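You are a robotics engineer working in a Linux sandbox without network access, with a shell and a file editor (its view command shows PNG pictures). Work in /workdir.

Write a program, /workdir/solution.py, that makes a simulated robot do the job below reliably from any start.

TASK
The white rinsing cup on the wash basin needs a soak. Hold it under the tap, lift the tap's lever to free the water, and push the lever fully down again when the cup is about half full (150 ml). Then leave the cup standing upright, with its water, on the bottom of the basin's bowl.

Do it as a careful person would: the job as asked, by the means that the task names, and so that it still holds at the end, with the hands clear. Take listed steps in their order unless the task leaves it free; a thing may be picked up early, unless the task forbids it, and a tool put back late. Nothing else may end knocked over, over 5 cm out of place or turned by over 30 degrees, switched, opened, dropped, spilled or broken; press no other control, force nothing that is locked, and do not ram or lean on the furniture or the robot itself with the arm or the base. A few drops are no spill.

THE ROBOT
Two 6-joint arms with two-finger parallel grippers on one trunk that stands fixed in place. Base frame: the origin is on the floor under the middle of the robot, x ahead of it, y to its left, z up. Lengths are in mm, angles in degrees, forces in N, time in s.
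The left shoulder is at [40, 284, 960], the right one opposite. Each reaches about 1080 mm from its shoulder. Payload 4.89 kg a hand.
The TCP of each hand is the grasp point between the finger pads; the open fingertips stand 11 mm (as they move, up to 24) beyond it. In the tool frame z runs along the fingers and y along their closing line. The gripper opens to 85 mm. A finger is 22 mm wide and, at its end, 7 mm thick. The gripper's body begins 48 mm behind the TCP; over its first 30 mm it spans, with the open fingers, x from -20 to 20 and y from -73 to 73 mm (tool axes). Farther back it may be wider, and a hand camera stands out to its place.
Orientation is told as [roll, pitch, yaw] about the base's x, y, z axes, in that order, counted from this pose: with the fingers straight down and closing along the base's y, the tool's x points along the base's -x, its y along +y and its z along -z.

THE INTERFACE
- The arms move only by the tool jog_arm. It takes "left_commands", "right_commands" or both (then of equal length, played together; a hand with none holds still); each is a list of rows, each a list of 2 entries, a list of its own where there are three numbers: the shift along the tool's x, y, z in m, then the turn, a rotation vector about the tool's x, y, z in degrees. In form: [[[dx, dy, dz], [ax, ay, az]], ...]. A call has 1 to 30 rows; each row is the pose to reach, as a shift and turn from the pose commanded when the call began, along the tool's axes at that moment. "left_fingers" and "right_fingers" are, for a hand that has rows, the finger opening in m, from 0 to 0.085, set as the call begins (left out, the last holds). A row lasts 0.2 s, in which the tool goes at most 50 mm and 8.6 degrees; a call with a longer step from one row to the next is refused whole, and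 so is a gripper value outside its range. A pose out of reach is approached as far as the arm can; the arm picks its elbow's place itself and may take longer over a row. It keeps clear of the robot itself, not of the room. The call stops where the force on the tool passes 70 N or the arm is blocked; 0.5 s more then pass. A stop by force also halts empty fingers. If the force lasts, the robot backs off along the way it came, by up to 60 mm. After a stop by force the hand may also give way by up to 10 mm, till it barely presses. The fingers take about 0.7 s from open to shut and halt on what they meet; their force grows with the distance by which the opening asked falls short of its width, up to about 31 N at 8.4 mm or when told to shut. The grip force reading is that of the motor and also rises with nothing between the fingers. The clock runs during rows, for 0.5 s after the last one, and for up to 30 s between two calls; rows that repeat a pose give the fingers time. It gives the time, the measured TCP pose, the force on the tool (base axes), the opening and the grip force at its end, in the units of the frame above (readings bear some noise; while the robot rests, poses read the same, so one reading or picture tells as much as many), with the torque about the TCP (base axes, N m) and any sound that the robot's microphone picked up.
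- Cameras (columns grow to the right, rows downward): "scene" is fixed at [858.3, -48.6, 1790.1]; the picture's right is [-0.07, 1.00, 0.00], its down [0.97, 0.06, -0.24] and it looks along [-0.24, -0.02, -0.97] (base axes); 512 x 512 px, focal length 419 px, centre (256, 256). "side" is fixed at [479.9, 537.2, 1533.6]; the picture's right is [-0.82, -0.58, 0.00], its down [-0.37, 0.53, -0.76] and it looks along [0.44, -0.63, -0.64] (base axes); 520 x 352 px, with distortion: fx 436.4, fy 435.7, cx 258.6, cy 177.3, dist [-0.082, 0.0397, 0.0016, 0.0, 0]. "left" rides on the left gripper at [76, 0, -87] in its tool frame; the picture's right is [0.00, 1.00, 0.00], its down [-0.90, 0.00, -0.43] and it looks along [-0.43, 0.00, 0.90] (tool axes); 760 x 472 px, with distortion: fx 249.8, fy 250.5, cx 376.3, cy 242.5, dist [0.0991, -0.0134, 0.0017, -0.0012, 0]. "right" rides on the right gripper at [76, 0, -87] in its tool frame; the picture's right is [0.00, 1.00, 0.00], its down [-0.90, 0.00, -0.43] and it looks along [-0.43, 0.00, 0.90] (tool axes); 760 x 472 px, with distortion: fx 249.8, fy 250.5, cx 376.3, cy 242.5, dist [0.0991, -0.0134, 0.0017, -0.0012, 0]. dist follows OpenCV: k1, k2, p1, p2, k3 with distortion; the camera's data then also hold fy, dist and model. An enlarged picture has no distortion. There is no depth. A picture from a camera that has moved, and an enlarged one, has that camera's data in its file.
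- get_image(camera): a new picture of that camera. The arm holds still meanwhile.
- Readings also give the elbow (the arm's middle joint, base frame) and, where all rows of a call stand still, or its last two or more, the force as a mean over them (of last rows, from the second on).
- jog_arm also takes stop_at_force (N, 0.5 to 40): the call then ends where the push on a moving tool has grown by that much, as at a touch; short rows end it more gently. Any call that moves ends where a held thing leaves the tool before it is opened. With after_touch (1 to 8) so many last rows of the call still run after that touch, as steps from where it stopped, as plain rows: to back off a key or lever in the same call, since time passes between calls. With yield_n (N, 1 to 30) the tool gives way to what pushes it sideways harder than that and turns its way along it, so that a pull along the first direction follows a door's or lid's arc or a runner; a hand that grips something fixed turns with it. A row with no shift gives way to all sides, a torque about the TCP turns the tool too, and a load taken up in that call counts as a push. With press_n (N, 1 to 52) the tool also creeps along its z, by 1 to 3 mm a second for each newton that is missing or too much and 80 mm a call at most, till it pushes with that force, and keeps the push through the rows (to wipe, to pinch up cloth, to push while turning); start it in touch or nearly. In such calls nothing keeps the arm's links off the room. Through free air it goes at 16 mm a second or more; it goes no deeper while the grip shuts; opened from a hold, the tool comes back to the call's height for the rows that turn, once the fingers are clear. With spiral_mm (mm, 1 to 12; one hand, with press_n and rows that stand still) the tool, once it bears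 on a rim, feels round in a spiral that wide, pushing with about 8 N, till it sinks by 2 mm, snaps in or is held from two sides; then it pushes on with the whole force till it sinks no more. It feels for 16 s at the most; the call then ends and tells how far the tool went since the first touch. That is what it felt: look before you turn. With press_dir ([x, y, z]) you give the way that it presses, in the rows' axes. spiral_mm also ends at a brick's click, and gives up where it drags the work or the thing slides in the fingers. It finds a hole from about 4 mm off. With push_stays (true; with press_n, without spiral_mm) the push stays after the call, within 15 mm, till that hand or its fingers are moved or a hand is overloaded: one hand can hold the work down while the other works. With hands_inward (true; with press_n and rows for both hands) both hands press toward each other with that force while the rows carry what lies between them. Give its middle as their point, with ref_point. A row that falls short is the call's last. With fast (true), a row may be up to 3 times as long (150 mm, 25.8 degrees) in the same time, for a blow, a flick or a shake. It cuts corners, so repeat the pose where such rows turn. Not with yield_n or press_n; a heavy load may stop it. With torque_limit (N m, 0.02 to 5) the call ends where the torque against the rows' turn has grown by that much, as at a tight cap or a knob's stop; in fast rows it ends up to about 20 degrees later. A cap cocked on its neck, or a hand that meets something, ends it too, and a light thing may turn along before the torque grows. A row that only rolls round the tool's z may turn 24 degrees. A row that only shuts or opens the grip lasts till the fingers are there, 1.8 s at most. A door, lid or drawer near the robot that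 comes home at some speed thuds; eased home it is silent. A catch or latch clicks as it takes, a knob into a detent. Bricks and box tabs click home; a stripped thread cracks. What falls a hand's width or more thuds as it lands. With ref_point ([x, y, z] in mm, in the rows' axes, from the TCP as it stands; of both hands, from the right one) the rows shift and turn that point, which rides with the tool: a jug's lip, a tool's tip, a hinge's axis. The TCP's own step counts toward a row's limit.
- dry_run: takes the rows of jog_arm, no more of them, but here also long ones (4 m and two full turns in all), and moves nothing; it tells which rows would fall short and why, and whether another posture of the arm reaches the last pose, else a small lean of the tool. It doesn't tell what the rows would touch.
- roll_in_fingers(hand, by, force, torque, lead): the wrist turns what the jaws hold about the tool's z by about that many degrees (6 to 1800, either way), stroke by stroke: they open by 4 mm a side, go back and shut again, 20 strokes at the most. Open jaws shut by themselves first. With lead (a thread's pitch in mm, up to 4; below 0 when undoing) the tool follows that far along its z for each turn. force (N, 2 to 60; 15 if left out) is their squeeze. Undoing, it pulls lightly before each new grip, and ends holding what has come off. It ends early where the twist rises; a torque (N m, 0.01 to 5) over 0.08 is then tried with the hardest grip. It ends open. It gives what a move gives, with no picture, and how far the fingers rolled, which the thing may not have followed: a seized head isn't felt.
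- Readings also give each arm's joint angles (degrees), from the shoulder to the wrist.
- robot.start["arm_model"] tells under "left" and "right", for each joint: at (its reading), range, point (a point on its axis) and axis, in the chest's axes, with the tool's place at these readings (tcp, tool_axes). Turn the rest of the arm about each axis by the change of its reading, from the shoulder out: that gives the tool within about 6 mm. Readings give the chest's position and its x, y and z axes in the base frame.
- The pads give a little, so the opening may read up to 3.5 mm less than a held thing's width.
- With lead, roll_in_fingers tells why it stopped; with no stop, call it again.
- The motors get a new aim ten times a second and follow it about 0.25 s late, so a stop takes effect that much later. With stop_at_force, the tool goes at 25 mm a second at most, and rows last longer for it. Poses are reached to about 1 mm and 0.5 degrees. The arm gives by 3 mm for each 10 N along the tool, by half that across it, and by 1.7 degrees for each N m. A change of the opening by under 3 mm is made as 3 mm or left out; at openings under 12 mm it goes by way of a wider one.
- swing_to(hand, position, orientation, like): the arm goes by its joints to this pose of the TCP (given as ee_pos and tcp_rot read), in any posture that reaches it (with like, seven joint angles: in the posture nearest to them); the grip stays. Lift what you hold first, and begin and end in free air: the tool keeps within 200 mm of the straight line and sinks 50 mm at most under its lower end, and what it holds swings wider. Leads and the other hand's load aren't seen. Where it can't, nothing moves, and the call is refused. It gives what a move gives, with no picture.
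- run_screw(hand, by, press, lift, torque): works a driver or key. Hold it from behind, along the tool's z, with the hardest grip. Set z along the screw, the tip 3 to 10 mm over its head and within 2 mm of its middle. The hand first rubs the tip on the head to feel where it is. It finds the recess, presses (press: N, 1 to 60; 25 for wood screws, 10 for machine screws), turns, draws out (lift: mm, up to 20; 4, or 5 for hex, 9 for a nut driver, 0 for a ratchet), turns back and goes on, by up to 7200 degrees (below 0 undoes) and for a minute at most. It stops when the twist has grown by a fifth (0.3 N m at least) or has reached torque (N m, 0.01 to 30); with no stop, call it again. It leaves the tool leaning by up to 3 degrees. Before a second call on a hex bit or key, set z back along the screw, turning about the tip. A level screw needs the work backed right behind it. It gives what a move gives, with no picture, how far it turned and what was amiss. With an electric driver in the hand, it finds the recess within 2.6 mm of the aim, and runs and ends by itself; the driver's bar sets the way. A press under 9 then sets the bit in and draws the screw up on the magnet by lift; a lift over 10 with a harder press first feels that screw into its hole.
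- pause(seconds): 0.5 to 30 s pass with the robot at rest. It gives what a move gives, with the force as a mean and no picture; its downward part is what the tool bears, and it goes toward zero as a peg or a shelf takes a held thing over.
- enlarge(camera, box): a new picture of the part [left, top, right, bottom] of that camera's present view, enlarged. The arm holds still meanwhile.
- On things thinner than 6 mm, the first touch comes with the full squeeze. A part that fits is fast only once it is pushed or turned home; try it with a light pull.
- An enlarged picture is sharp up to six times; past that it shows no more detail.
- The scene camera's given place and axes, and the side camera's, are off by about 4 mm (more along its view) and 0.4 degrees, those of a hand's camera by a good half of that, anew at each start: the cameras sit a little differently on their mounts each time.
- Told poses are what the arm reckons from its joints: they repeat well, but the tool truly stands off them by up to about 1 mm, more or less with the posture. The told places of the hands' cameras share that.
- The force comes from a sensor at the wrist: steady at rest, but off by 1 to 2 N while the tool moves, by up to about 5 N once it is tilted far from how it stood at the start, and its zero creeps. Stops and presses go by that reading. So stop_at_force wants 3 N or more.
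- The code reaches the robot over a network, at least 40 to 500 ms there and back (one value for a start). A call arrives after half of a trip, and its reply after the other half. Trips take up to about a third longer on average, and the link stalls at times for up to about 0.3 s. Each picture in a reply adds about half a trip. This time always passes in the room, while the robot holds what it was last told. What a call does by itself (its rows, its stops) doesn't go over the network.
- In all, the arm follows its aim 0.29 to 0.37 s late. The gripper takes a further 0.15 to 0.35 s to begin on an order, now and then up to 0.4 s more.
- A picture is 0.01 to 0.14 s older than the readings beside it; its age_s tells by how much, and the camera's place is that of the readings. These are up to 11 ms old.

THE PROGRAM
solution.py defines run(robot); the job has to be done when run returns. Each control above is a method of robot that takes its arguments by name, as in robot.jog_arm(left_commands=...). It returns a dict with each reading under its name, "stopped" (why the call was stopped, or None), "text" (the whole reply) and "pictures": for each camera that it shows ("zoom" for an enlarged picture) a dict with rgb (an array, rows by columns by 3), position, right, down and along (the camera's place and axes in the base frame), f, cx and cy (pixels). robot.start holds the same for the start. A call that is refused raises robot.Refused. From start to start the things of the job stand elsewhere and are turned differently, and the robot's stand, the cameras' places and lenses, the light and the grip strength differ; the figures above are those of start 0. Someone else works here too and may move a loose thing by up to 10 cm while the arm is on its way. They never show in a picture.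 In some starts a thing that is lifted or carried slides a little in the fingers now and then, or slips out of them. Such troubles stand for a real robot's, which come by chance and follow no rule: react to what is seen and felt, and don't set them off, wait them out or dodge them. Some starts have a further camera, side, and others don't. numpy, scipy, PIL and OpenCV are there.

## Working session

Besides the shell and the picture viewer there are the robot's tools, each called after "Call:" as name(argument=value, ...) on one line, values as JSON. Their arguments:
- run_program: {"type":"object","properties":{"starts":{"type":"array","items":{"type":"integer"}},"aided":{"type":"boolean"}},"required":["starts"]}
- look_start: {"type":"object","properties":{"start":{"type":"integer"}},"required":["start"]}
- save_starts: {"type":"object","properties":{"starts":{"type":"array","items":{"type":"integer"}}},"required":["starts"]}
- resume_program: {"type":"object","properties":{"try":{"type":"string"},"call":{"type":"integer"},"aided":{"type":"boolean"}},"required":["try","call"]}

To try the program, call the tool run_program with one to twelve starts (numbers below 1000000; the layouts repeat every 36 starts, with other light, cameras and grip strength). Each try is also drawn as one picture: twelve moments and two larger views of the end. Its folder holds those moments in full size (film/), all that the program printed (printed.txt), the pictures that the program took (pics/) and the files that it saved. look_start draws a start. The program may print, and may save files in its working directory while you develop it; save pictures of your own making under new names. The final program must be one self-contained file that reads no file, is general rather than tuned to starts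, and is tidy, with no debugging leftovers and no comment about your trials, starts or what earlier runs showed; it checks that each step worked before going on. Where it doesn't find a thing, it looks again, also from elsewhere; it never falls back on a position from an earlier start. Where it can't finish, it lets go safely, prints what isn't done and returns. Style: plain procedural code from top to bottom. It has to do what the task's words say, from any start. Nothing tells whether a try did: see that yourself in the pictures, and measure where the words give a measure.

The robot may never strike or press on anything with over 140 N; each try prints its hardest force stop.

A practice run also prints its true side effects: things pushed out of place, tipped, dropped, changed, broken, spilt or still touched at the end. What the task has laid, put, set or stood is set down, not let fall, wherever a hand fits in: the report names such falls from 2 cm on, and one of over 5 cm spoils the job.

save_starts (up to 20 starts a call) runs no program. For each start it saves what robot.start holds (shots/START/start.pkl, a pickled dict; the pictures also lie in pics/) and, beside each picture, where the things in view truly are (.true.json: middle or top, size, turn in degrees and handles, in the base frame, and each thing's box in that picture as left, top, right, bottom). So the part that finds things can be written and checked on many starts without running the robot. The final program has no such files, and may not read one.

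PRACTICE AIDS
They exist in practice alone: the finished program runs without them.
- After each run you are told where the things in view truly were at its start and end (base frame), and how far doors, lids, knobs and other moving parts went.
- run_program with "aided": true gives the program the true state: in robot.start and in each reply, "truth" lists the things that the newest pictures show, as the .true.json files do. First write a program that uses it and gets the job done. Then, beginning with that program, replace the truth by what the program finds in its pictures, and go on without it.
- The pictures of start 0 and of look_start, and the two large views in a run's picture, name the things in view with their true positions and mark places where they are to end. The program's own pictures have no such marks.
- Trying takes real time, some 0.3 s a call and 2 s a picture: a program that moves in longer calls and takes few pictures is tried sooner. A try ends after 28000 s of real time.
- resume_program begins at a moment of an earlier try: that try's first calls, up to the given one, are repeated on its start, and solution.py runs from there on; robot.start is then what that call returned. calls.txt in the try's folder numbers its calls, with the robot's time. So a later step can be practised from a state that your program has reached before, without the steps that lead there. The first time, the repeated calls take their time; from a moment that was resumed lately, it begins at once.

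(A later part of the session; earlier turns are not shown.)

View /workdir/v/scenes0.png

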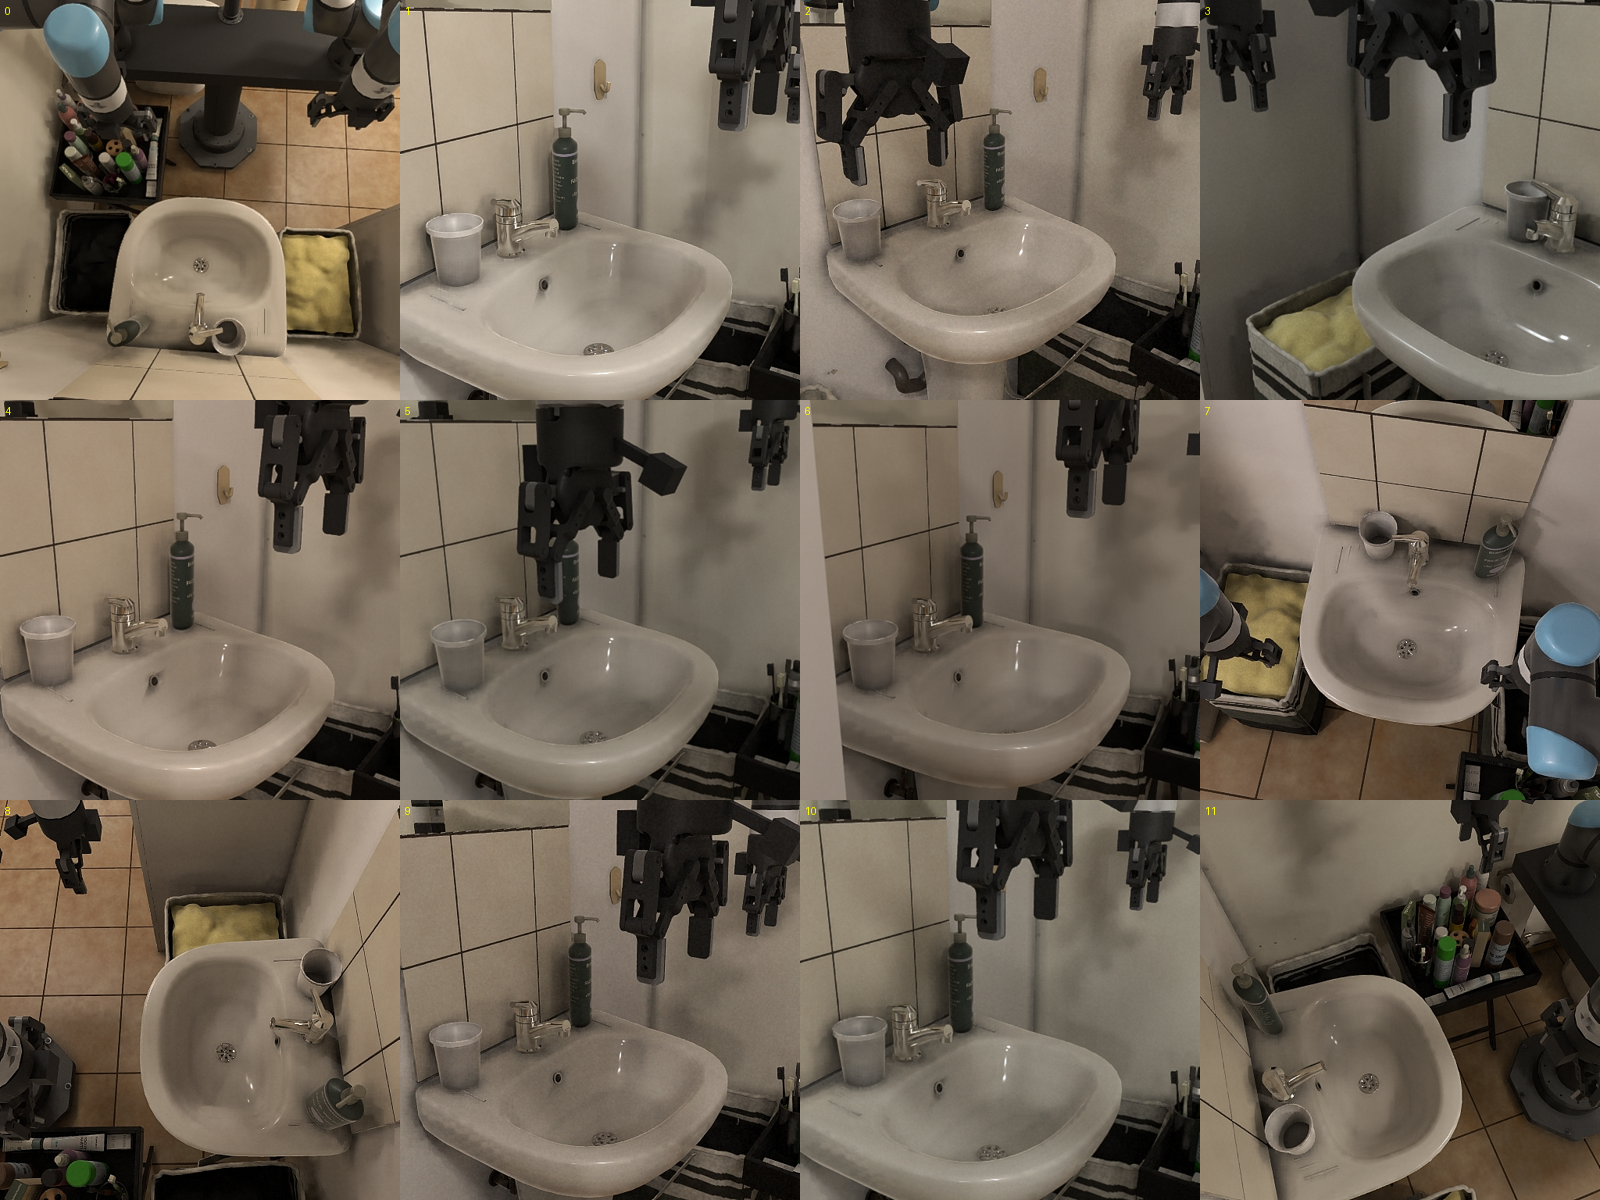

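View /workdir/v/scenes12.png

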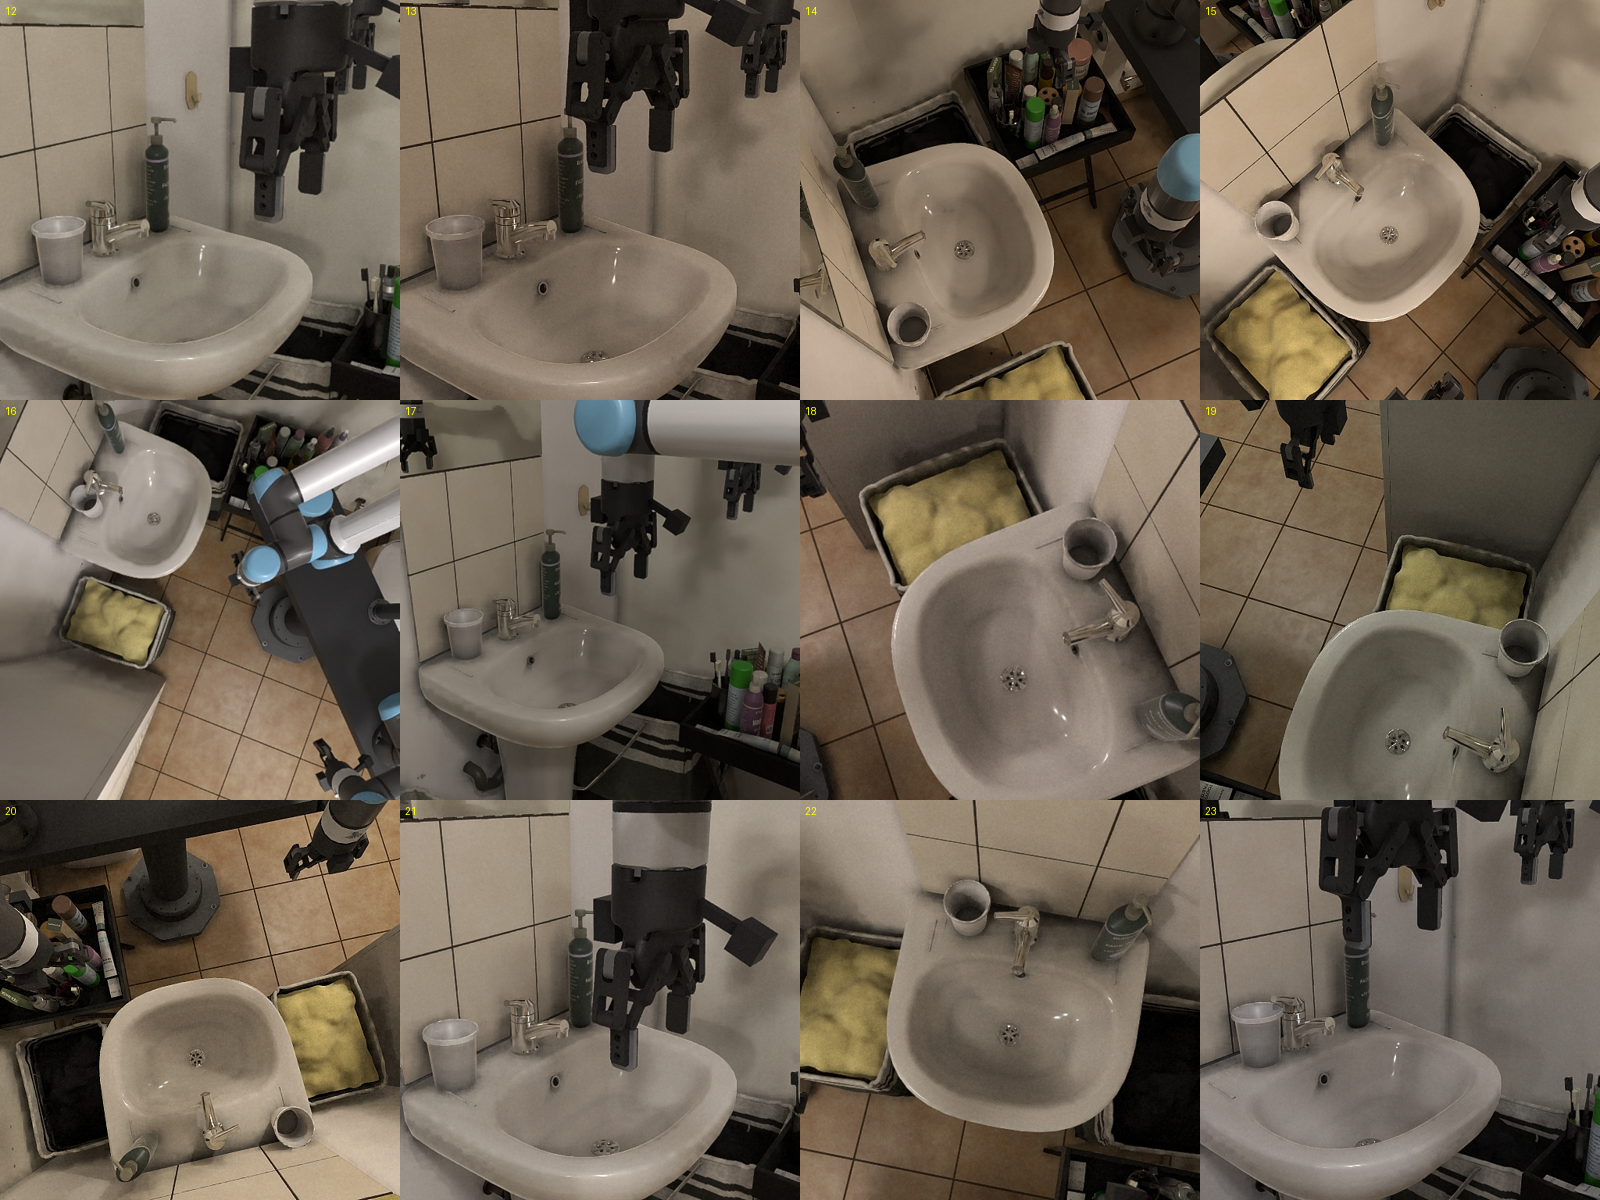

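```bash
cd /workdir; grep -h -o '{"name": "basin tap[^}]*}' shots/*/pics/*.true.json; python3 -c "
import pickle
s=pickle.load(open('shots/16/start.pkl','rb'))
print(s['text']);print(s['arm_model'])"
```

```text
{"name": "basin tap lever", "centre": [985.0, -34.0, 914.0], "handles": [[972.0, 3.0, 932.0]], "moves": "turns", "axis": [0.94, 0.33, 0.0], "pivot": [988.0, -43.0, 905.0], "now": -0.0, "shut_open": [0.0, 26.0]}
{"name": "basin tap lever", "centre": [985.0, -34.0, 914.0], "handles": [[972.0, 3.0, 932.0]], "moves": "turns", "axis": [0.94, 0.33, 0.0], "pivot": [988.0, -43.0, 905.0], "now": -0.0, "shut_open": [0.0, 26.0], "box": [483, 400, 509, 431]}
{"name": "basin tap lever", "centre": [985.0, -34.0, 914.0], "handles": [[972.0, 3.0, 932.0]], "moves": "turns", "axis": [0.94, 0.33, 0.0], "pivot": [988.0, -43.0, 905.0], "now": -0.0, "shut_open": [0.0, 26.0], "box": [117, 256, 156, 280]}
{"name": "basin tap lever", "centre": [985.0, -34.0, 914.0], "handles": [[972.0, 3.0, 932.0]], "moves": "turns", "axis": [0.94, 0.33, 0.0], "pivot": [988.0, -43.0, 905.0], "now": -0.0, "shut_open": [0.0, 26.0], "box": [232, 275, 262, 291]}
time: 0.0
left_ee_pos: [329.3, 304.9, 956.5]
left_tcp_rot: [-1.3, 0.2, 0.0]
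left_contact_force: [0.0, 0.0, 0.0]
left_wrist_torque: [0.0, 0.0, 0.0]
left_width: 85.3
left_grip_force: 0.1
left_joint angles: [0.0, -28.6, 0.0, 137.5, 108.9, 89.9, 0.0]
left_elbow: [-144.1, 412.9, 1333.0]
right_ee_pos: [329.1, -267.0, 968.8]
right_tcp_rot: [-1.3, 0.3, -0.1]
right_contact_force: [0.0, 0.0, 0.0]
right_wrist_torque: [0.0, 0.0, 0.0]
right_width: 85.3
right_grip_force: 0.0
right_joint angles: [0.0, -28.6, 0.0, 137.5, 108.8, 90.0, 0.0]
right_elbow: [-143.0, -413.0, 1333.0]
chest position: [2.4, 19.4, 959.9]
chest axes: [[1.0, 0.0, -0.0026], [-0.0001, 0.9998, -0.0221], [0.0026, 0.0221, 0.9998]]
{'left': {'at': [0.0, -28.62, 0.0, 137.52, 108.88, 89.94, -0.01], 'range': [[-170.0, 170.0], [-95.0, 112.0], [0.0, 0.0], [2.0, 164.0], [-66.0, 273.0], [-170.0, 170.0], [-175.0, 175.0]], 'point': [[57.7, 400.9, 9.2], [57.7, 262.9, 6.2], [57.7, 262.9, 6.2], [-146.8, 385.7, 381.5], [224.4, 388.5, 255.5], [224.4, 261.5, 252.7], [324.6, 263.6, 153.0]], 'axis': [[0.0026, 0.0221, -0.9998], [0.0, 0.9998, 0.0221], [0.0, 0.0, 0.0], [0.0, 0.9998, 0.0221], [0.0, -0.9998, -0.0221], [1.0, -0.0001, 0.0021], [-0.0021, -0.0211, 0.9998]], 'slides': [False, False, False, False, False, False, False], 'tcp': [324.9, 266.6, 10.9], 'tool_axes': [[-1.0, 0.0003, -0.0021], [0.0002, 0.9998, 0.0211], [0.0021, 0.0211, -0.9998]]}, 'right': {'at': [-0.05, -28.6, 0.0, 137.54, 108.79, 90.04, 0.03], 'range': [[-170.0, 170.0], [-95.0, 112.0], [0.0, 0.0], [2.0, 164.0], [-66.0, 273.0], [-170.0, 170.0], [-175.0, 175.0]], 'point': [[57.8, -438.9, -9.3], [57.9, -300.9, -6.3], [57.9, -300.9, -6.3], [-146.6, -440.0, 363.3], [224.5, -437.5, 237.1], [224.6, -310.5, 239.9], [324.6, -308.4, 139.9]], 'axis': [[-0.0026, -0.0221, 0.9998], [0.0008, 0.9998, 0.0221], [0.0, 0.0, 0.0], [0.0008, 0.9998, 0.0221], [-0.0008,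 -0.9998, -0.0221], [-1.0, 0.0008, 0.0001], [0.0, 0.0214, -0.9998]], 'slides': [False, False, False, False, False, False, False], 'tcp': [324.6, -305.4, -2.1], 'tool_axes': [[-1.0, 0.0012, 0.0001], [0.0012, 0.9998, 0.0214], [0.0, 0.0214, -0.9998]]}}
```

Call:
look_start(start=16)

```text
time: 0.0
left_ee_pos: [329.3, 304.9, 956.5]
left_tcp_rot: [-1.3, 0.2, 0.0]
left_contact_force: [0.0, 0.0, 0.0]
left_wrist_torque: [0.0, 0.0, 0.0]
left_width: 85.3
left_grip_force: 0.1
left_joint angles: [0.0, -28.6, 0.0, 137.5, 108.9, 89.9, 0.0]
left_elbow: [-144.1, 412.9, 1333.0]
right_ee_pos: [329.1, -267.0, 968.8]
right_tcp_rot: [-1.3, 0.3, -0.1]
right_contact_force: [0.0, 0.0, 0.0]
right_wrist_torque: [0.0, 0.0, 0.0]
right_width: 85.3
right_grip_force: 0.0
right_joint angles: [0.0, -28.6, 0.0, 137.5, 108.8, 90.0, 0.0]
right_elbow: [-143.0, -413.0, 1333.0]
chest position: [2.4, 19.4, 959.9]
chest axes: [[1.0, 0.0, -0.0026], [-0.0001, 0.9998, -0.0221], [0.0026, 0.0221, 0.9998]]
pictures: runs/003_start16/pics/000_scene.png, runs/003_start16/pics/000_right.png, runs/003_start16/pics/000_left.png, runs/003_start16/pics/000_side.png
```

```bash
cd /workdir; python3 -c "
from PIL import Image
M=Image.new('RGB',(1520,1000))
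p='runs/003_start16/pics/000_'
M.paste(Image.open(p+'left.png'),(0,0));M.paste(Image.open(p+'right.png'),(760,0));M.paste(Image.open(p+'scene.png'),(0,480));M.paste(Image.open(p+'side.png'),(760,480));M.save('v/a.png')"
```

```text
(no output)
```

View /workdir/v/a.png

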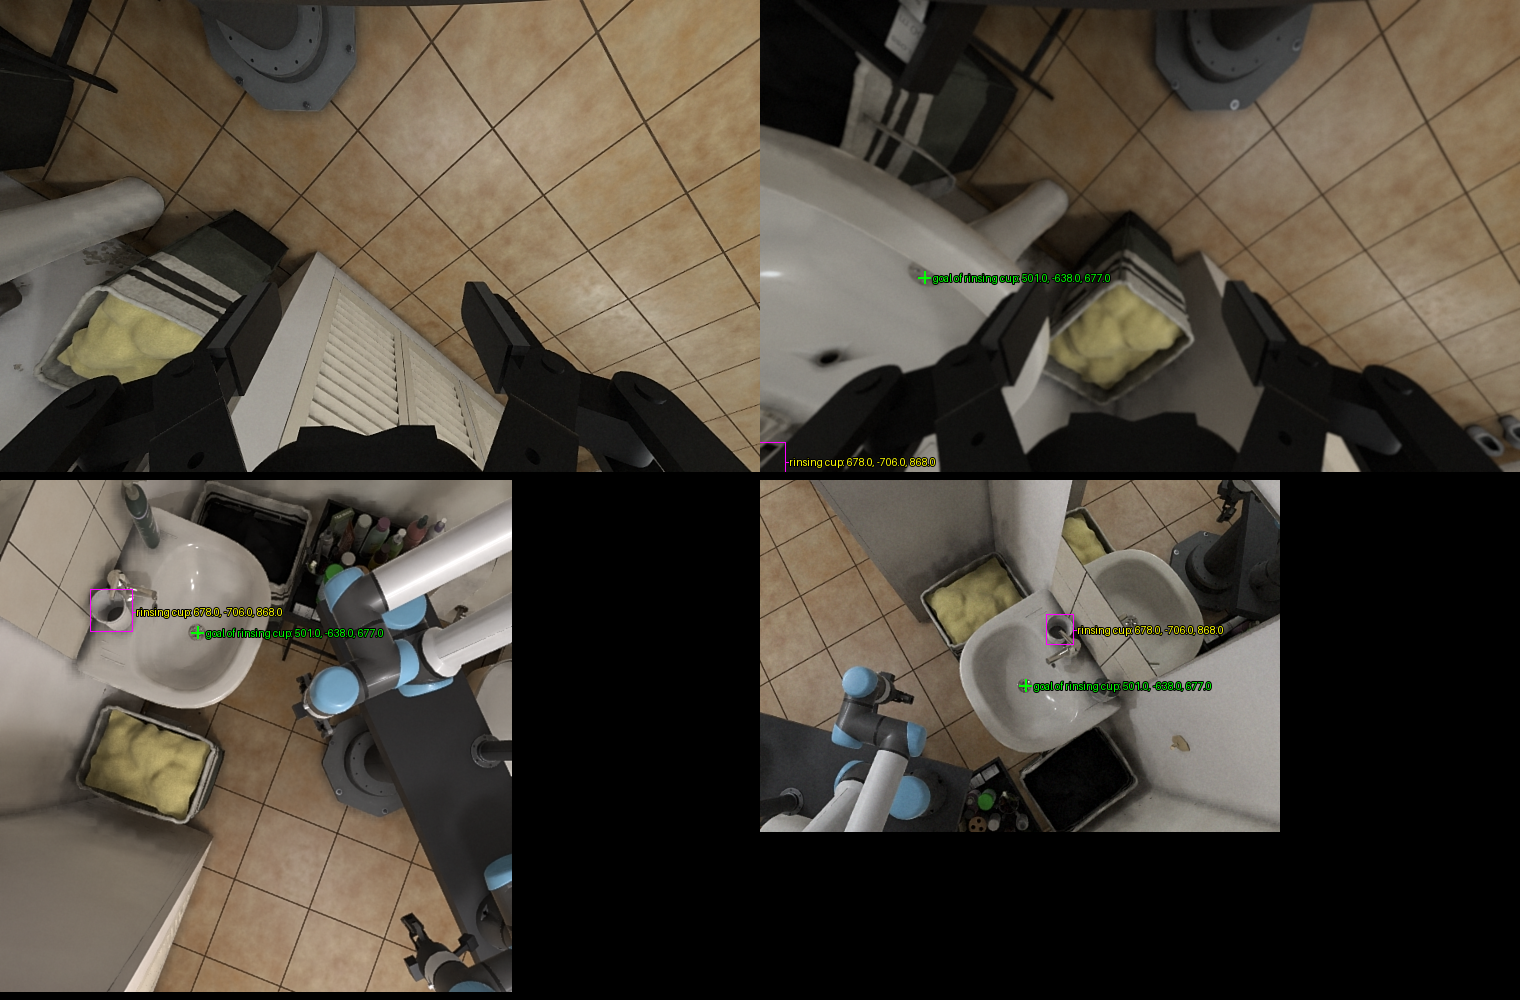

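Call:
save_starts(starts=[26,27,28,29,30,31,32,33,34,35,52,88,36,37])

```text
shots/26: start.pkl, pics/000_scene.true.json, pics/000_right.true.json, pics/000_left.true.json, pics/000_side.true.json
shots/27: start.pkl, pics/000_scene.true.json, pics/000_right.true.json, pics/000_left.true.json, pics/000_side.true.json
shots/28: start.pkl, pics/000_scene.true.json, pics/000_right.true.json, pics/000_left.true.json, pics/000_side.true.json
shots/29: start.pkl, pics/000_scene.true.json, pics/000_right.true.json, pics/000_left.true.json, pics/000_side.true.json
shots/30: start.pkl, pics/000_scene.true.json, pics/000_right.true.json, pics/000_left.true.json, pics/000_side.true.json
shots/31: start.pkl, pics/000_scene.true.json, pics/000_right.true.json, pics/000_left.true.json, pics/000_side.true.json
shots/32: start.pkl, pics/000_scene.true.json, pics/000_right.true.json, pics/000_left.true.json, pics/000_side.true.json
shots/33: start.pkl, pics/000_scene.true.json, pics/000_right.true.json, pics/000_left.true.json, pics/000_side.true.json
shots/34: start.pkl, pics/000_scene.true.json, pics/000_right.true.json, pics/000_left.true.json, pics/000_side.true.json
shots/35: start.pkl, pics/000_scene.true.json, pics/000_right.true.json, pics/000_left.true.json, pics/000_side.true.json
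shots/52: start.pkl, pics/000_scene.true.json, pics/000_right.true.json, pics/000_left.true.json, pics/000_side.true.json
shots/88: start.pkl, pics/000_scene.true.json, pics/000_right.true.json, pics/000_left.true.json, pics/000_side.true.json
shots/36: start.pkl, pics/000_scene.true.json, pics/000_right.true.json, pics/000_left.true.json, pics/000_side.true.json
shots/37: start.pkl, pics/000_scene.true.json, pics/000_right.true.json, pics/000_left.true.json, pics/000_side.true.json
```

```bash
cd /workdir; cat > dev/summ2.py <<'E'
import pickle,json,glob,numpy as np,os
from PIL import Image,ImageDraw
ims=[];sides=[]
for i in [26, 27, 28, 29, 30, 31, 32, 33, 34, 35, 52, 88, 36, 37]:
    s=pickle.load(open(f'shots/{i}/start.pkl','rb'))
    th={}
    for f in glob.glob(f'shots/{i}/pics/*.true.json'):
        for t in json.load(open(f))['things']: th[t['name']]=t
    c=th.get('rinsing cup');b=th.get('wash basin')
    print(i,list(s['pictures']),'cup',c['centre'],c['size'],c['yaw'],c['foot_top_z'],'basin',b['top'],b['size'],b['yaw'],th.get('basin tap lever'))
    print('    L',s['left_ee_pos'],s['left_tcp_rot'],'R',s['right_ee_pos'],s['right_tcp_rot'],'chest',s['chest position'],'scene',s['pictures']['scene']['position'],s['pictures']['scene']['f'],s['pictures']['scene']['rgb'].shape, s['pictures']['left']['f'],s['pictures']['left']['rgb'].shape)
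    im=Image.fromarray(s['pictures']['scene']['rgb']).resize((400,400));ImageDraw.Draw(im).text((5,5),str(i),fill=(255,255,0));ims.append(im)
M=Image.new('RGB',(1600,1200))
for j,im in enumerate(ims[:12]): M.paste(im,(j%4*400,j//4*400))
M.save(f'v/scenes26.png')
E
python3 dev/summ2.py
```

```text
26 ['scene', 'right', 'left', 'side'] cup [992.0, 190.0, 868.0] [88.0, 86.0, 96.0] 164.0 [817.0, 919.0] basin [805.0, 3.0, 677.0] [220.0, 150.0] -90.0 None
    L [506.1, 240.5, 1108.2] [0.1, 0.0, -0.1] R [526.3, -190.0, 1137.9] [0.1, 0.1, 0.0] chest [-0.0, -0.1, 960.1] scene [ 183.6  541.6 1228.5] 532.7 (512, 512, 3) 249.8 (472, 760, 3)
27 ['scene', 'right', 'left', 'side'] cup [981.0, 89.0, 868.0] [88.0, 86.0, 96.0] 6.0 [820.0, 916.0] basin [805.0, -47.0, 677.0] [220.0, 150.0] -90.0 None
    L [546.6, 249.7, 1134.4] [0.0, 0.0, -0.1] R [616.8, -254.5, 1077.4] [0.0, 0.0, 0.0] chest [0.2, -0.1, 960.1] scene [ 338.1  658.7 1228.9] 703.4 (512, 512, 3) 249.8 (472, 760, 3)
28 ['scene', 'right', 'left', 'side'] cup [979.0, 68.0, 868.0] [88.0, 86.0, 96.0] -102.0 [819.0, 916.0] basin [805.0, -47.0, 677.0] [220.0, 150.0] -90.0 None
    L [528.0, 189.2, 1168.0] [0.1, 0.0, -0.1] R [510.9, -230.7, 1170.2] [0.0, 0.0, 0.0] chest [0.0, -0.1, 960.1] scene [ 213.5  543.5 1262.7] 602.3 (512, 512, 3) 249.8 (472, 760, 3)
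29 ['scene', 'right', 'left', 'side'] cup [976.0, 120.0, 868.0] [88.0, 86.0, 96.0] 179.0 [819.0, 916.0] basin [805.0, 3.0, 677.0] [220.0, 150.0] -90.0 None
    L [599.9, 328.1, 1168.7] [0.0, -0.1, -0.1] R [622.0, -264.0, 1101.0] [0.0, 0.0, 0.0] chest [0.1, 0.1, 960.1] scene [-976.5 2027.6 1497.6] 703.4 (512, 512, 3) 249.8 (472, 760, 3)
30 ['scene', 'right', 'left', 'side'] cup [974.0, 41.0, 868.0] [88.0, 86.0, 96.0] 176.0 [819.0, 916.0] basin [805.0, -47.0, 677.0] [220.0, 150.0] -90.0 None
    L [569.2, 183.7, 1072.6] [0.0, 0.0, 0.0] R [507.6, -237.7, 1102.4] [0.1, 0.0, -0.1] chest [0.0, -0.2, 960.0] scene [-849.8 2034.9 1466.8] 703.4 (512, 512, 3) 249.8 (472, 760, 3)
31 ['scene', 'right', 'left', 'side'] cup [993.0, 123.0, 868.0] [88.0, 86.0, 96.0] -153.0 [820.0, 916.0] basin [805.0, -47.0, 677.0] [220.0, 150.0] -90.0 None
    L [511.4, 228.1, 1170.0] [0.0, 0.0, 0.0] R [499.0, -254.9, 1169.2] [-0.1, -0.1, 0.0] chest [0.1, -0.0, 959.9] scene [-1036.8  1964.8  1472.8] 703.4 (512, 512, 3) 249.8 (472, 760, 3)
32 ['scene', 'right', 'left', 'side'] cup [966.0, 15.0, 868.0] [88.0, 86.0, 96.0] 0.0 [819.0, 916.0] basin [805.0, -97.0, 677.0] [220.0, 150.0] -90.0 None
    L [540.8, 147.4, 1072.7] [0.0, 0.0, 0.0] R [612.1, -364.8, 1136.5] [-0.3, -0.1, 0.0] chest [0.0, -0.2, 960.0] scene [ 388.1  557.2 1223.4] 703.4 (512, 512, 3) 249.8 (472, 760, 3)
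33 ['scene', 'right', 'left', 'side'] cup [971.0, 44.0, 868.0] [88.0, 86.0, 96.0] -80.0 [819.0, 916.0] basin [805.0, -47.0, 677.0] [220.0, 150.0] -90.0 None
    L [661.6, 297.1, 1095.7] [0.0, 0.0, 0.0] R [495.5, -261.8, 1153.6] [0.0, -0.1, 0.0] chest [0.0, 0.0, 960.0] scene [ 890.1   31.7 1812.5] 514.2 (512, 512, 3) 249.8 (472, 760, 3)
34 ['scene', 'right', 'left', 'side'] cup [948.0, -123.0, 868.0] [88.0, 86.0, 96.0] 154.0 [820.0, 916.0] basin [755.0, -197.0, 677.0] [220.0, 150.0] -90.0 {'name': 'basin tap lever', 'centre': [935.0, -184.0, 914.0], 'handles': [[922.0, -147.0, 932.0]], 'moves': 'turns', 'axis': [0.94, 0.33, 0.0], 'pivot': [938.0, -193.0, 905.0], 'now': -0.0, 'shut_open': [0.0, 26.0]}
    L [548.0, 118.0, 1084.4] [0.0, 0.0, 0.0] R [680.8, -409.8, 1073.8] [0.0, 0.1, 0.0] chest [-0.1, -0.1, 959.8] scene [ 574.4 -139.2 1728.6] 628.7 (512, 512, 3) 249.8 (472, 760, 3)
35 ['scene', 'right', 'left', 'side'] cup [975.0, 176.0, 867.0] [88.0, 86.0, 96.0] 99.0 [816.0, 919.0] basin [805.0, 3.0, 677.0] [220.0, 150.0] -90.0 None
    L [505.0, 243.5, 1149.9] [0.0, 0.0, 0.0] R [576.7, -204.1, 1099.6] [0.0, 0.0, -0.1] chest [-0.0, 0.1, 960.0] scene [  56.1  872.5 1404.5] 703.4 (512, 512, 3) 249.8 (472, 760, 3)
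52 ['scene', 'right', 'left', 'side'] cup [678.0, -706.0, 868.0] [88.0, 86.0, 96.0] -82.0 [819.0, 916.0] basin [501.0, -638.0, 677.0] [220.0, 150.0] -135.0 None
    L [329.4, 305.1, 956.9] [-1.3, 0.2, 0.0] R [330.0, -266.0, 970.0] [-1.2, -0.1, 0.0] chest [2.3, 19.3, 959.7] scene [ 528.4 1477.9 1305. ] 703.4 (512, 512, 3) 249.8 (472, 760, 3)
88 ['scene', 'right', 'left', 'side'] cup [678.0, -706.0, 868.0] [88.0, 86.0, 96.0] -82.0 [819.0, 916.0] basin [501.0, -638.0, 677.0] [220.0, 150.0] -135.0 None
    L [329.8, 305.2, 957.4] [-1.3, 0.1, -0.1] R [329.2, -266.3, 969.2] [-1.2, 0.2, 0.0] chest [2.2, 19.1, 959.7] scene [ 818.8 -438.1 1911.8] 447.2 (512, 512, 3) 249.8 (472, 760, 3)
36 ['scene', 'right', 'left', 'side'] cup [986.0, 34.0, 868.0] [88.0, 86.0, 96.0] 20.0 [819.0, 916.0] basin [805.0, -47.0, 677.0] [220.0, 150.0] -90.0 {'name': 'basin tap lever', 'centre': [985.0, -34.0, 914.0], 'handles': [[972.0, 3.0, 932.0]], 'moves': 'turns', 'axis': [0.94, 0.33, 0.0], 'pivot': [988.0, -43.0, 905.0], 'now': -0.0, 'shut_open': [0.0, 26.0], 'box': [245, 393, 283, 419]}
    L [522.9, 202.2, 1164.3] [0.0, 0.0, 0.0] R [640.6, -225.5, 1091.3] [0.0, 0.0, 0.0] chest [0.0, 0.1, 960.0] scene [ 270.7  601.7 1245.4] 703.4 (512, 512, 3) 249.8 (472, 760, 3)
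37 ['scene', 'right', 'left', 'side'] cup [993.0, 129.0, 868.0] [88.0, 86.0, 96.0] -101.0 [820.0, 916.0] basin [805.0, 3.0, 677.0] [220.0, 150.0] -90.0 None
    L [575.6, 328.3, 1092.4] [0.0, -0.1, 0.0] R [538.0, -156.8, 1098.5] [0.1, -0.1, 0.0] chest [-0.2, -0.1, 960.1] scene [ 340.3  734.5 1208.9] 703.4 (512, 512, 3) 249.8 (472, 760, 3)
```

View /workdir/v/scenes26.png

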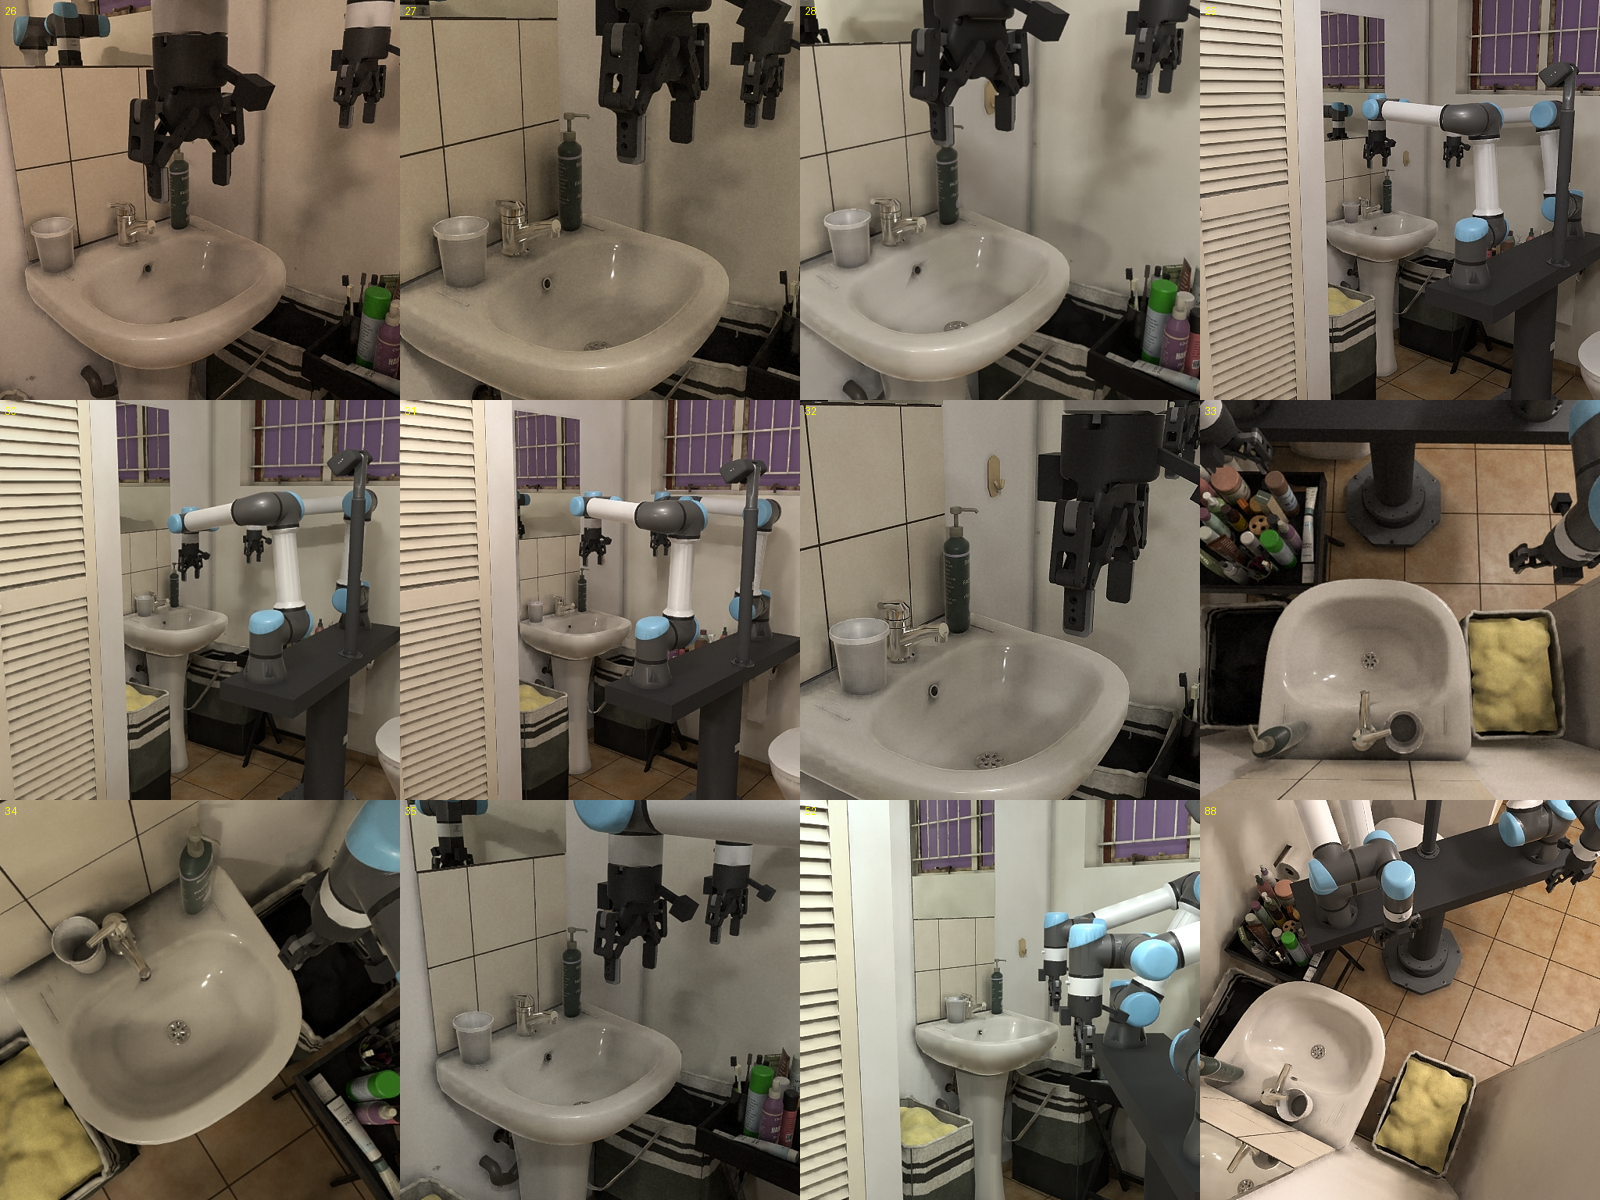

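```bash
cd /workdir; cat > dev/geo.py <<'E'
import pickle,json,glob,os,numpy as np,cv2
from PIL import Image,ImageDraw
np.set_printoptions(precision=1,suppress=True,linewidth=160)
def start(i): return pickle.load(open(f'/workdir/shots/{i}/start.pkl','rb'))
def truth(i):
    th={}
    for f in glob.glob(f'/workdir/shots/{i}/pics/*.true.json'):
        for t in json.load(open(f))['things']: th[t['name']]=t
    return th
def loadpic(png):
    p=json.load(open(png[:-4]+'.json'))
    for k in('position','right','down','along','dist'):
        if k in p:p[k]=np.array(p[k],float)
    p['rgb']=np.array(Image.open(png).convert('RGB'));return p
def K(p): return np.array([[p['f'],0,p['cx']],[0,p.get('fy',p['f']),p['cy']],[0,0,1.]])
def Rc(p): return np.array([p['right'],p['down'],p['along']],float)
def project(p,P):
    P=np.asarray(P,float);q=(P-p['position'])@Rc(p).T
    x=q[...,0]/q[...,2];y=q[...,1]/q[...,2]
    if p.get('dist') is not None:
        k1,k2,p1,p2,k3=p['dist'];r=x*x+y*y;g=1+k1*r+k2*r*r+k3*r**3
        x,y=x*g+2*p1*x*y+p2*(r+2*x*x),y*g+p1*(r+2*y*y)+2*p2*x*y
    return np.stack([p['cx']+p['f']*x,p['cy']+p.get('fy',p['f'])*y],-1)
def ray(p,uv):
    d=p.get('dist');d=np.zeros(5) if d is None else np.asarray(d,float)
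    n=cv2.undistortPointsIter(np.array(uv,float).reshape(-1,1,2),K(p),d,None,None,(3,50,1e-9)).reshape(-1,2)
    v=np.c_[n,np.ones(len(n))]@Rc(p);v/=np.linalg.norm(v,axis=1)[:,None]
    return v[0] if np.ndim(uv)==1 else v
def plane(p,uv,val,ax=2):
    v=ray(p,uv);t=(val-p['position'][ax])/v[...,ax];return p['position']+v*t[...,None]
def tri(obs):
    A=np.zeros((3,3));b=np.zeros(3);L=[]
    for p,uv in obs:
        v=ray(p,uv);M=np.eye(3)-np.outer(v,v);A+=M;b+=M@p['position'];L.append((M,p['position']))
    X=np.linalg.solve(A,b);return X,np.array([np.linalg.norm(M@(X-o)) for M,o in L])
def basin_frame(b):
    a=np.radians(b['yaw']+90);R=np.array([[np.cos(a),-np.sin(a),0],[np.sin(a),np.cos(a),0],[0,0,1]])
    return np.array([b['top'][0],b['top'][1],0.]),R
def to_frame(p,o,R):
    q=dict(p);q['position']=R.T@(np.asarray(p['position'])-o)
    for k in('right','down','along'):q[k]=R.T@np.asarray(p[k])
    return q
def bpic(i,cam):
    o,R=basin_frame(truth(i)['wash basin']);return to_frame(start(i)['pictures'][cam],o,R)
def ortho(p,z,x0,x1,y0,y1,s=1.0):
    X,Y=np.meshgrid(np.arange(x1,x0,-s),np.arange(y1,y0,-s),indexing='ij')
    uv=project(p,np.stack([X,Y,np.full_like(X,z)],-1)).astype(np.float32)
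    return cv2.remap(p['rgb'],uv[...,0],uv[...,1],cv2.INTER_LINEAR)
def grid(im,x1,y1,s,step):
    im=im.copy();H,W=im.shape[:2]
    for x in range(int(np.floor(x1/step))*step,int(x1-H*s),-step):
        r=int((x1-x)/s);im[r,::3]=(0,255,255);cv2.putText(im,str(x),(2,r-2),0,.35,(255,255,0))
    for y in range(int(np.floor(y1/step))*step,int(y1-W*s),-step):
        c=int((y1-y)/s);im[::3,c]=(0,255,255);cv2.putText(im,str(y),(c+2,10),0,.35,(255,255,0))
    return im
def montage(ims,cols,path):
    h=max(i.shape[0] for i in ims);w=max(i.shape[1] for i in ims);rows=-(-len(ims)//cols)
    M=np.zeros((rows*h,cols*w,3),np.uint8)
    for j,im in enumerate(ims):
        if im.ndim==2: im=np.dstack([im]*3)
        M[j//cols*h:j//cols*h+im.shape[0],j%cols*w:j%cols*w+im.shape[1]]=im
    Image.fromarray(M).save(path)
E
cd dev; python3 -c "
from geo import *
L=bpic(0,'left');R=bpic(0,'right');S=bpic(0,'scene')
print('cab corner',plane(L,(466,146),0),plane(R,(573,131),0), tri([(L,(466,146)),(R,(573,131))]))
print('cab side/wall', plane(S,(455,292),0))
print('drain',tri([(L,(279,270)),(R,(446,257)),(S,(256,340))]))
ims=[grid(ortho(bpic(i,c),815,-260,320,-320,320,1.2),320,320,1.2,50) for i,c in[(0,'scene'),(20,'scene'),(7,'scene'),(22,'scene'),(0,'right'),(14,'left')]]
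montage(ims,3,'../v/a.png')
"
```

```text
cab corner [-255.6  675.6    0. ] [-259.   666.5    0. ] (array([-255.8,  683. ,  -23.6]), array([2.2, 2.2]))
cab side/wall [-293.3  834.7    0. ]
drain (array([ -1.3,  -1.6, 665.4]), array([2.1, 2. , 3.7]))
```

View /workdir/v/a.png

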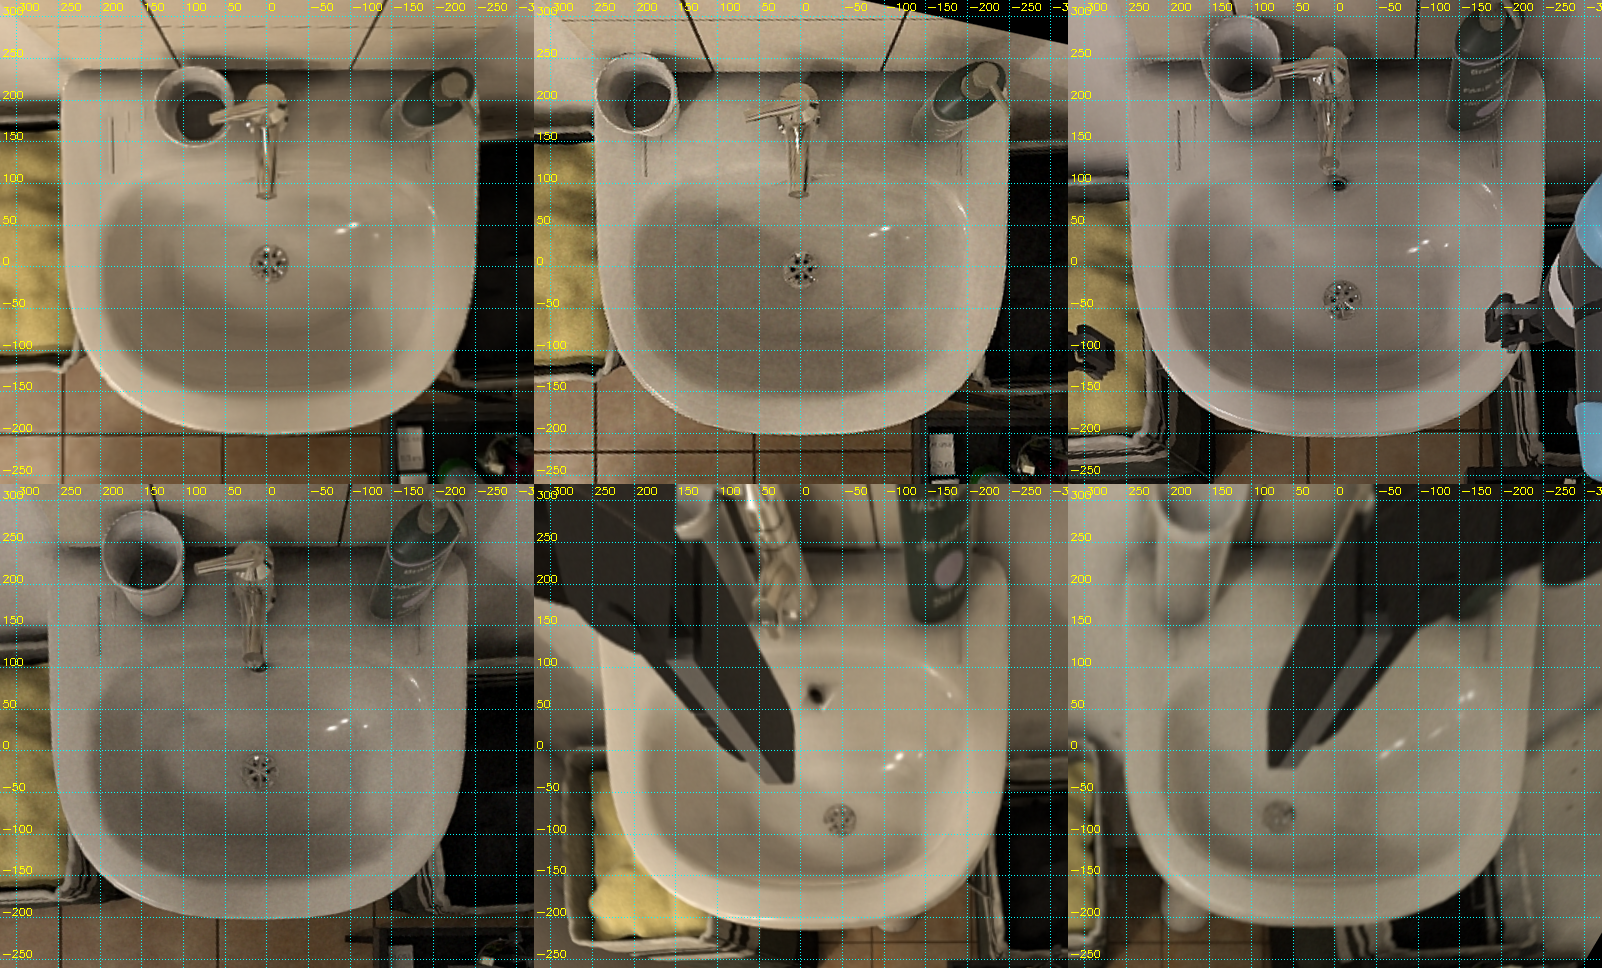

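```bash
cd /workdir; cat > dev/lib0.py <<'E'
import numpy as np, cv2, pickle, time
from scipy.spatial.transform import Rotation as Rot
np.set_printoptions(precision=2,suppress=True,linewidth=170)
R0=np.diag([-1.,1.,-1.])
CAM=np.array([76.,0,-87.])
S={}
def unit(v): v=np.asarray(v,float);return v/np.linalg.norm(v)
def pose(h):
    r=S['r'];return np.array(r[h+'_ee_pos'],float),Rot.from_euler('xyz',r[h+'_tcp_rot'],degrees=True).as_matrix()@R0
def note(r):
    S['r']=r;return r
def row(p0,Ra,p,R):
    return [(Ra.T@(p-p0)/1000).tolist(),Rot.from_matrix(Ra.T@R).as_rotvec(degrees=True).tolist()]
def move(robot,goals,step=40,turn=7,hold=1,**kw):
    cur={h:pose(h) for h in goals};n=1
    for h,(p,R) in goals.items():
        n=max(n,np.linalg.norm(p-cur[h][0])/step,np.degrees(Rot.from_matrix(cur[h][1].T@R).magnitude())/turn)
    n=int(np.ceil(n));ts=list(np.arange(1,n+1)/n)+[1]*hold
    while ts:
        part,ts=ts[:30],ts[30:];args={}
        for h,(p,R) in goals.items():
            pa,Ra=cur[h];rv=Rot.from_matrix(Ra.T@R).as_rotvec();p0,Rn=pose(h)
            args[h+'_commands']=[row(p0,Rn,pa+(p-pa)*t,Ra@Rot.from_rotvec(rv*t).as_matrix()) for t in part]
        r=note(robot.jog_arm(**args,**kw))
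        if r['stopped']:print('STOPPED',r['stopped']);break
    for h,(p,R) in goals.items():
        q,Q=pose(h);print('t',r['time'],h,'at',q,'err',q-p,'rot err %.2f'%np.degrees(Rot.from_matrix(Q.T@R).magnitude()),'F',r[h+'_contact_force'],'T',r[h+'_wrist_torque'],'w',r[h+'_width'],r[h+'_grip_force'],r[h+'_joint angles'])
    return r
def cam_pose(c,target,lift=0):
    c=np.array(c,float);d=unit(np.array(target)-c);y=unit(np.cross([0,0,1],d))
    a=np.radians(25.5+lift);u=np.cross(y,d)
    z=np.cos(a)*d+np.sin(a)*u;R=np.c_[np.cross(y,z),y,z]
    return c-R@CAM,R
def project(p,P):
    P=np.asarray(P,float);q=(P-p['position'])@np.array([p['right'],p['down'],p['along']]).T
    x=q[...,0]/q[...,2];y=q[...,1]/q[...,2]
    if p.get('dist') is not None:
        k1,k2,p1,p2,k3=p['dist'];r=x*x+y*y;g=1+k1*r+k2*r*r+k3*r**3
        x,y=x*g+2*p1*x*y+p2*(r+2*x*x),y*g+p1*(r+2*y*y)+2*p2*x*y
    return np.stack([p['cx']+p['f']*x,p['cy']+p.get('fy',p['f'])*y],-1)
def snap(robot,cam,target=None,half=80):
    r=note(robot.get_image(camera=cam));p=r['pictures'][cam]
    if target is None:return p
    return zoom(robot,cam,p,target,half)
def zoom(robot,cam,p,target,half):
    u,v=project(p,target);h=half*p['f']/np.linalg.norm(np.array(target)-p['position'])
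    H,W=p['rgb'].shape[:2]
    box=[int(max(0,u-h)),int(max(0,v-h)),int(min(W,u+h)),int(min(H,v+h))]
    r=note(robot.enlarge(camera=cam,box=box));z=r['pictures']['zoom'];print('zoom',cam,box,z['rgb'].shape,z['f'],z['cx'],z['cy'])
    return z
E
cat > dev/e1.py <<'E'
def run(robot):
    note(robot.start);O=np.array([805.,-47,0]);T=O+[150,10,885]
    home={h:pose(h) for h in('left','right')}
    r=move(robot,{'right':cam_pose(O+[-100,-120,1050],T,8)})
    print(r['text']);print(list(r['pictures']),r.get('truth'))
    snap(robot,'right',T,100)
    for c in ([-120,0,900],[0,-200,900],[40,-20,1120]):
        move(robot,{'right':cam_pose(O+c,T,8)});p=snap(robot,'right');zoom(robot,'right',p,T,100)
    zoom(robot,'right',p,O+[0,0,670],120)
    move(robot,{'right':home['right']})
    for c in ([-60,150,1020],[0,170,890]):
        move(robot,{'left':cam_pose(O+c,T,8)});p=snap(robot,'left');zoom(robot,'left',p,T,100)
    C=O+[177,180,868]
    move(robot,{'left':cam_pose(O+[-60,170,900],C,8)});p=snap(robot,'left');zoom(robot,'left',p,C,80)
    move(robot,{'left':cam_pose(O+[30,180,1100],C,8)});p=snap(robot,'left');zoom(robot,'left',p,C,80)
    move(robot,{'left':home['left']})
E
cat dev/lib0.py dev/e1.py > solution.py
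```

```text
(no output)
```

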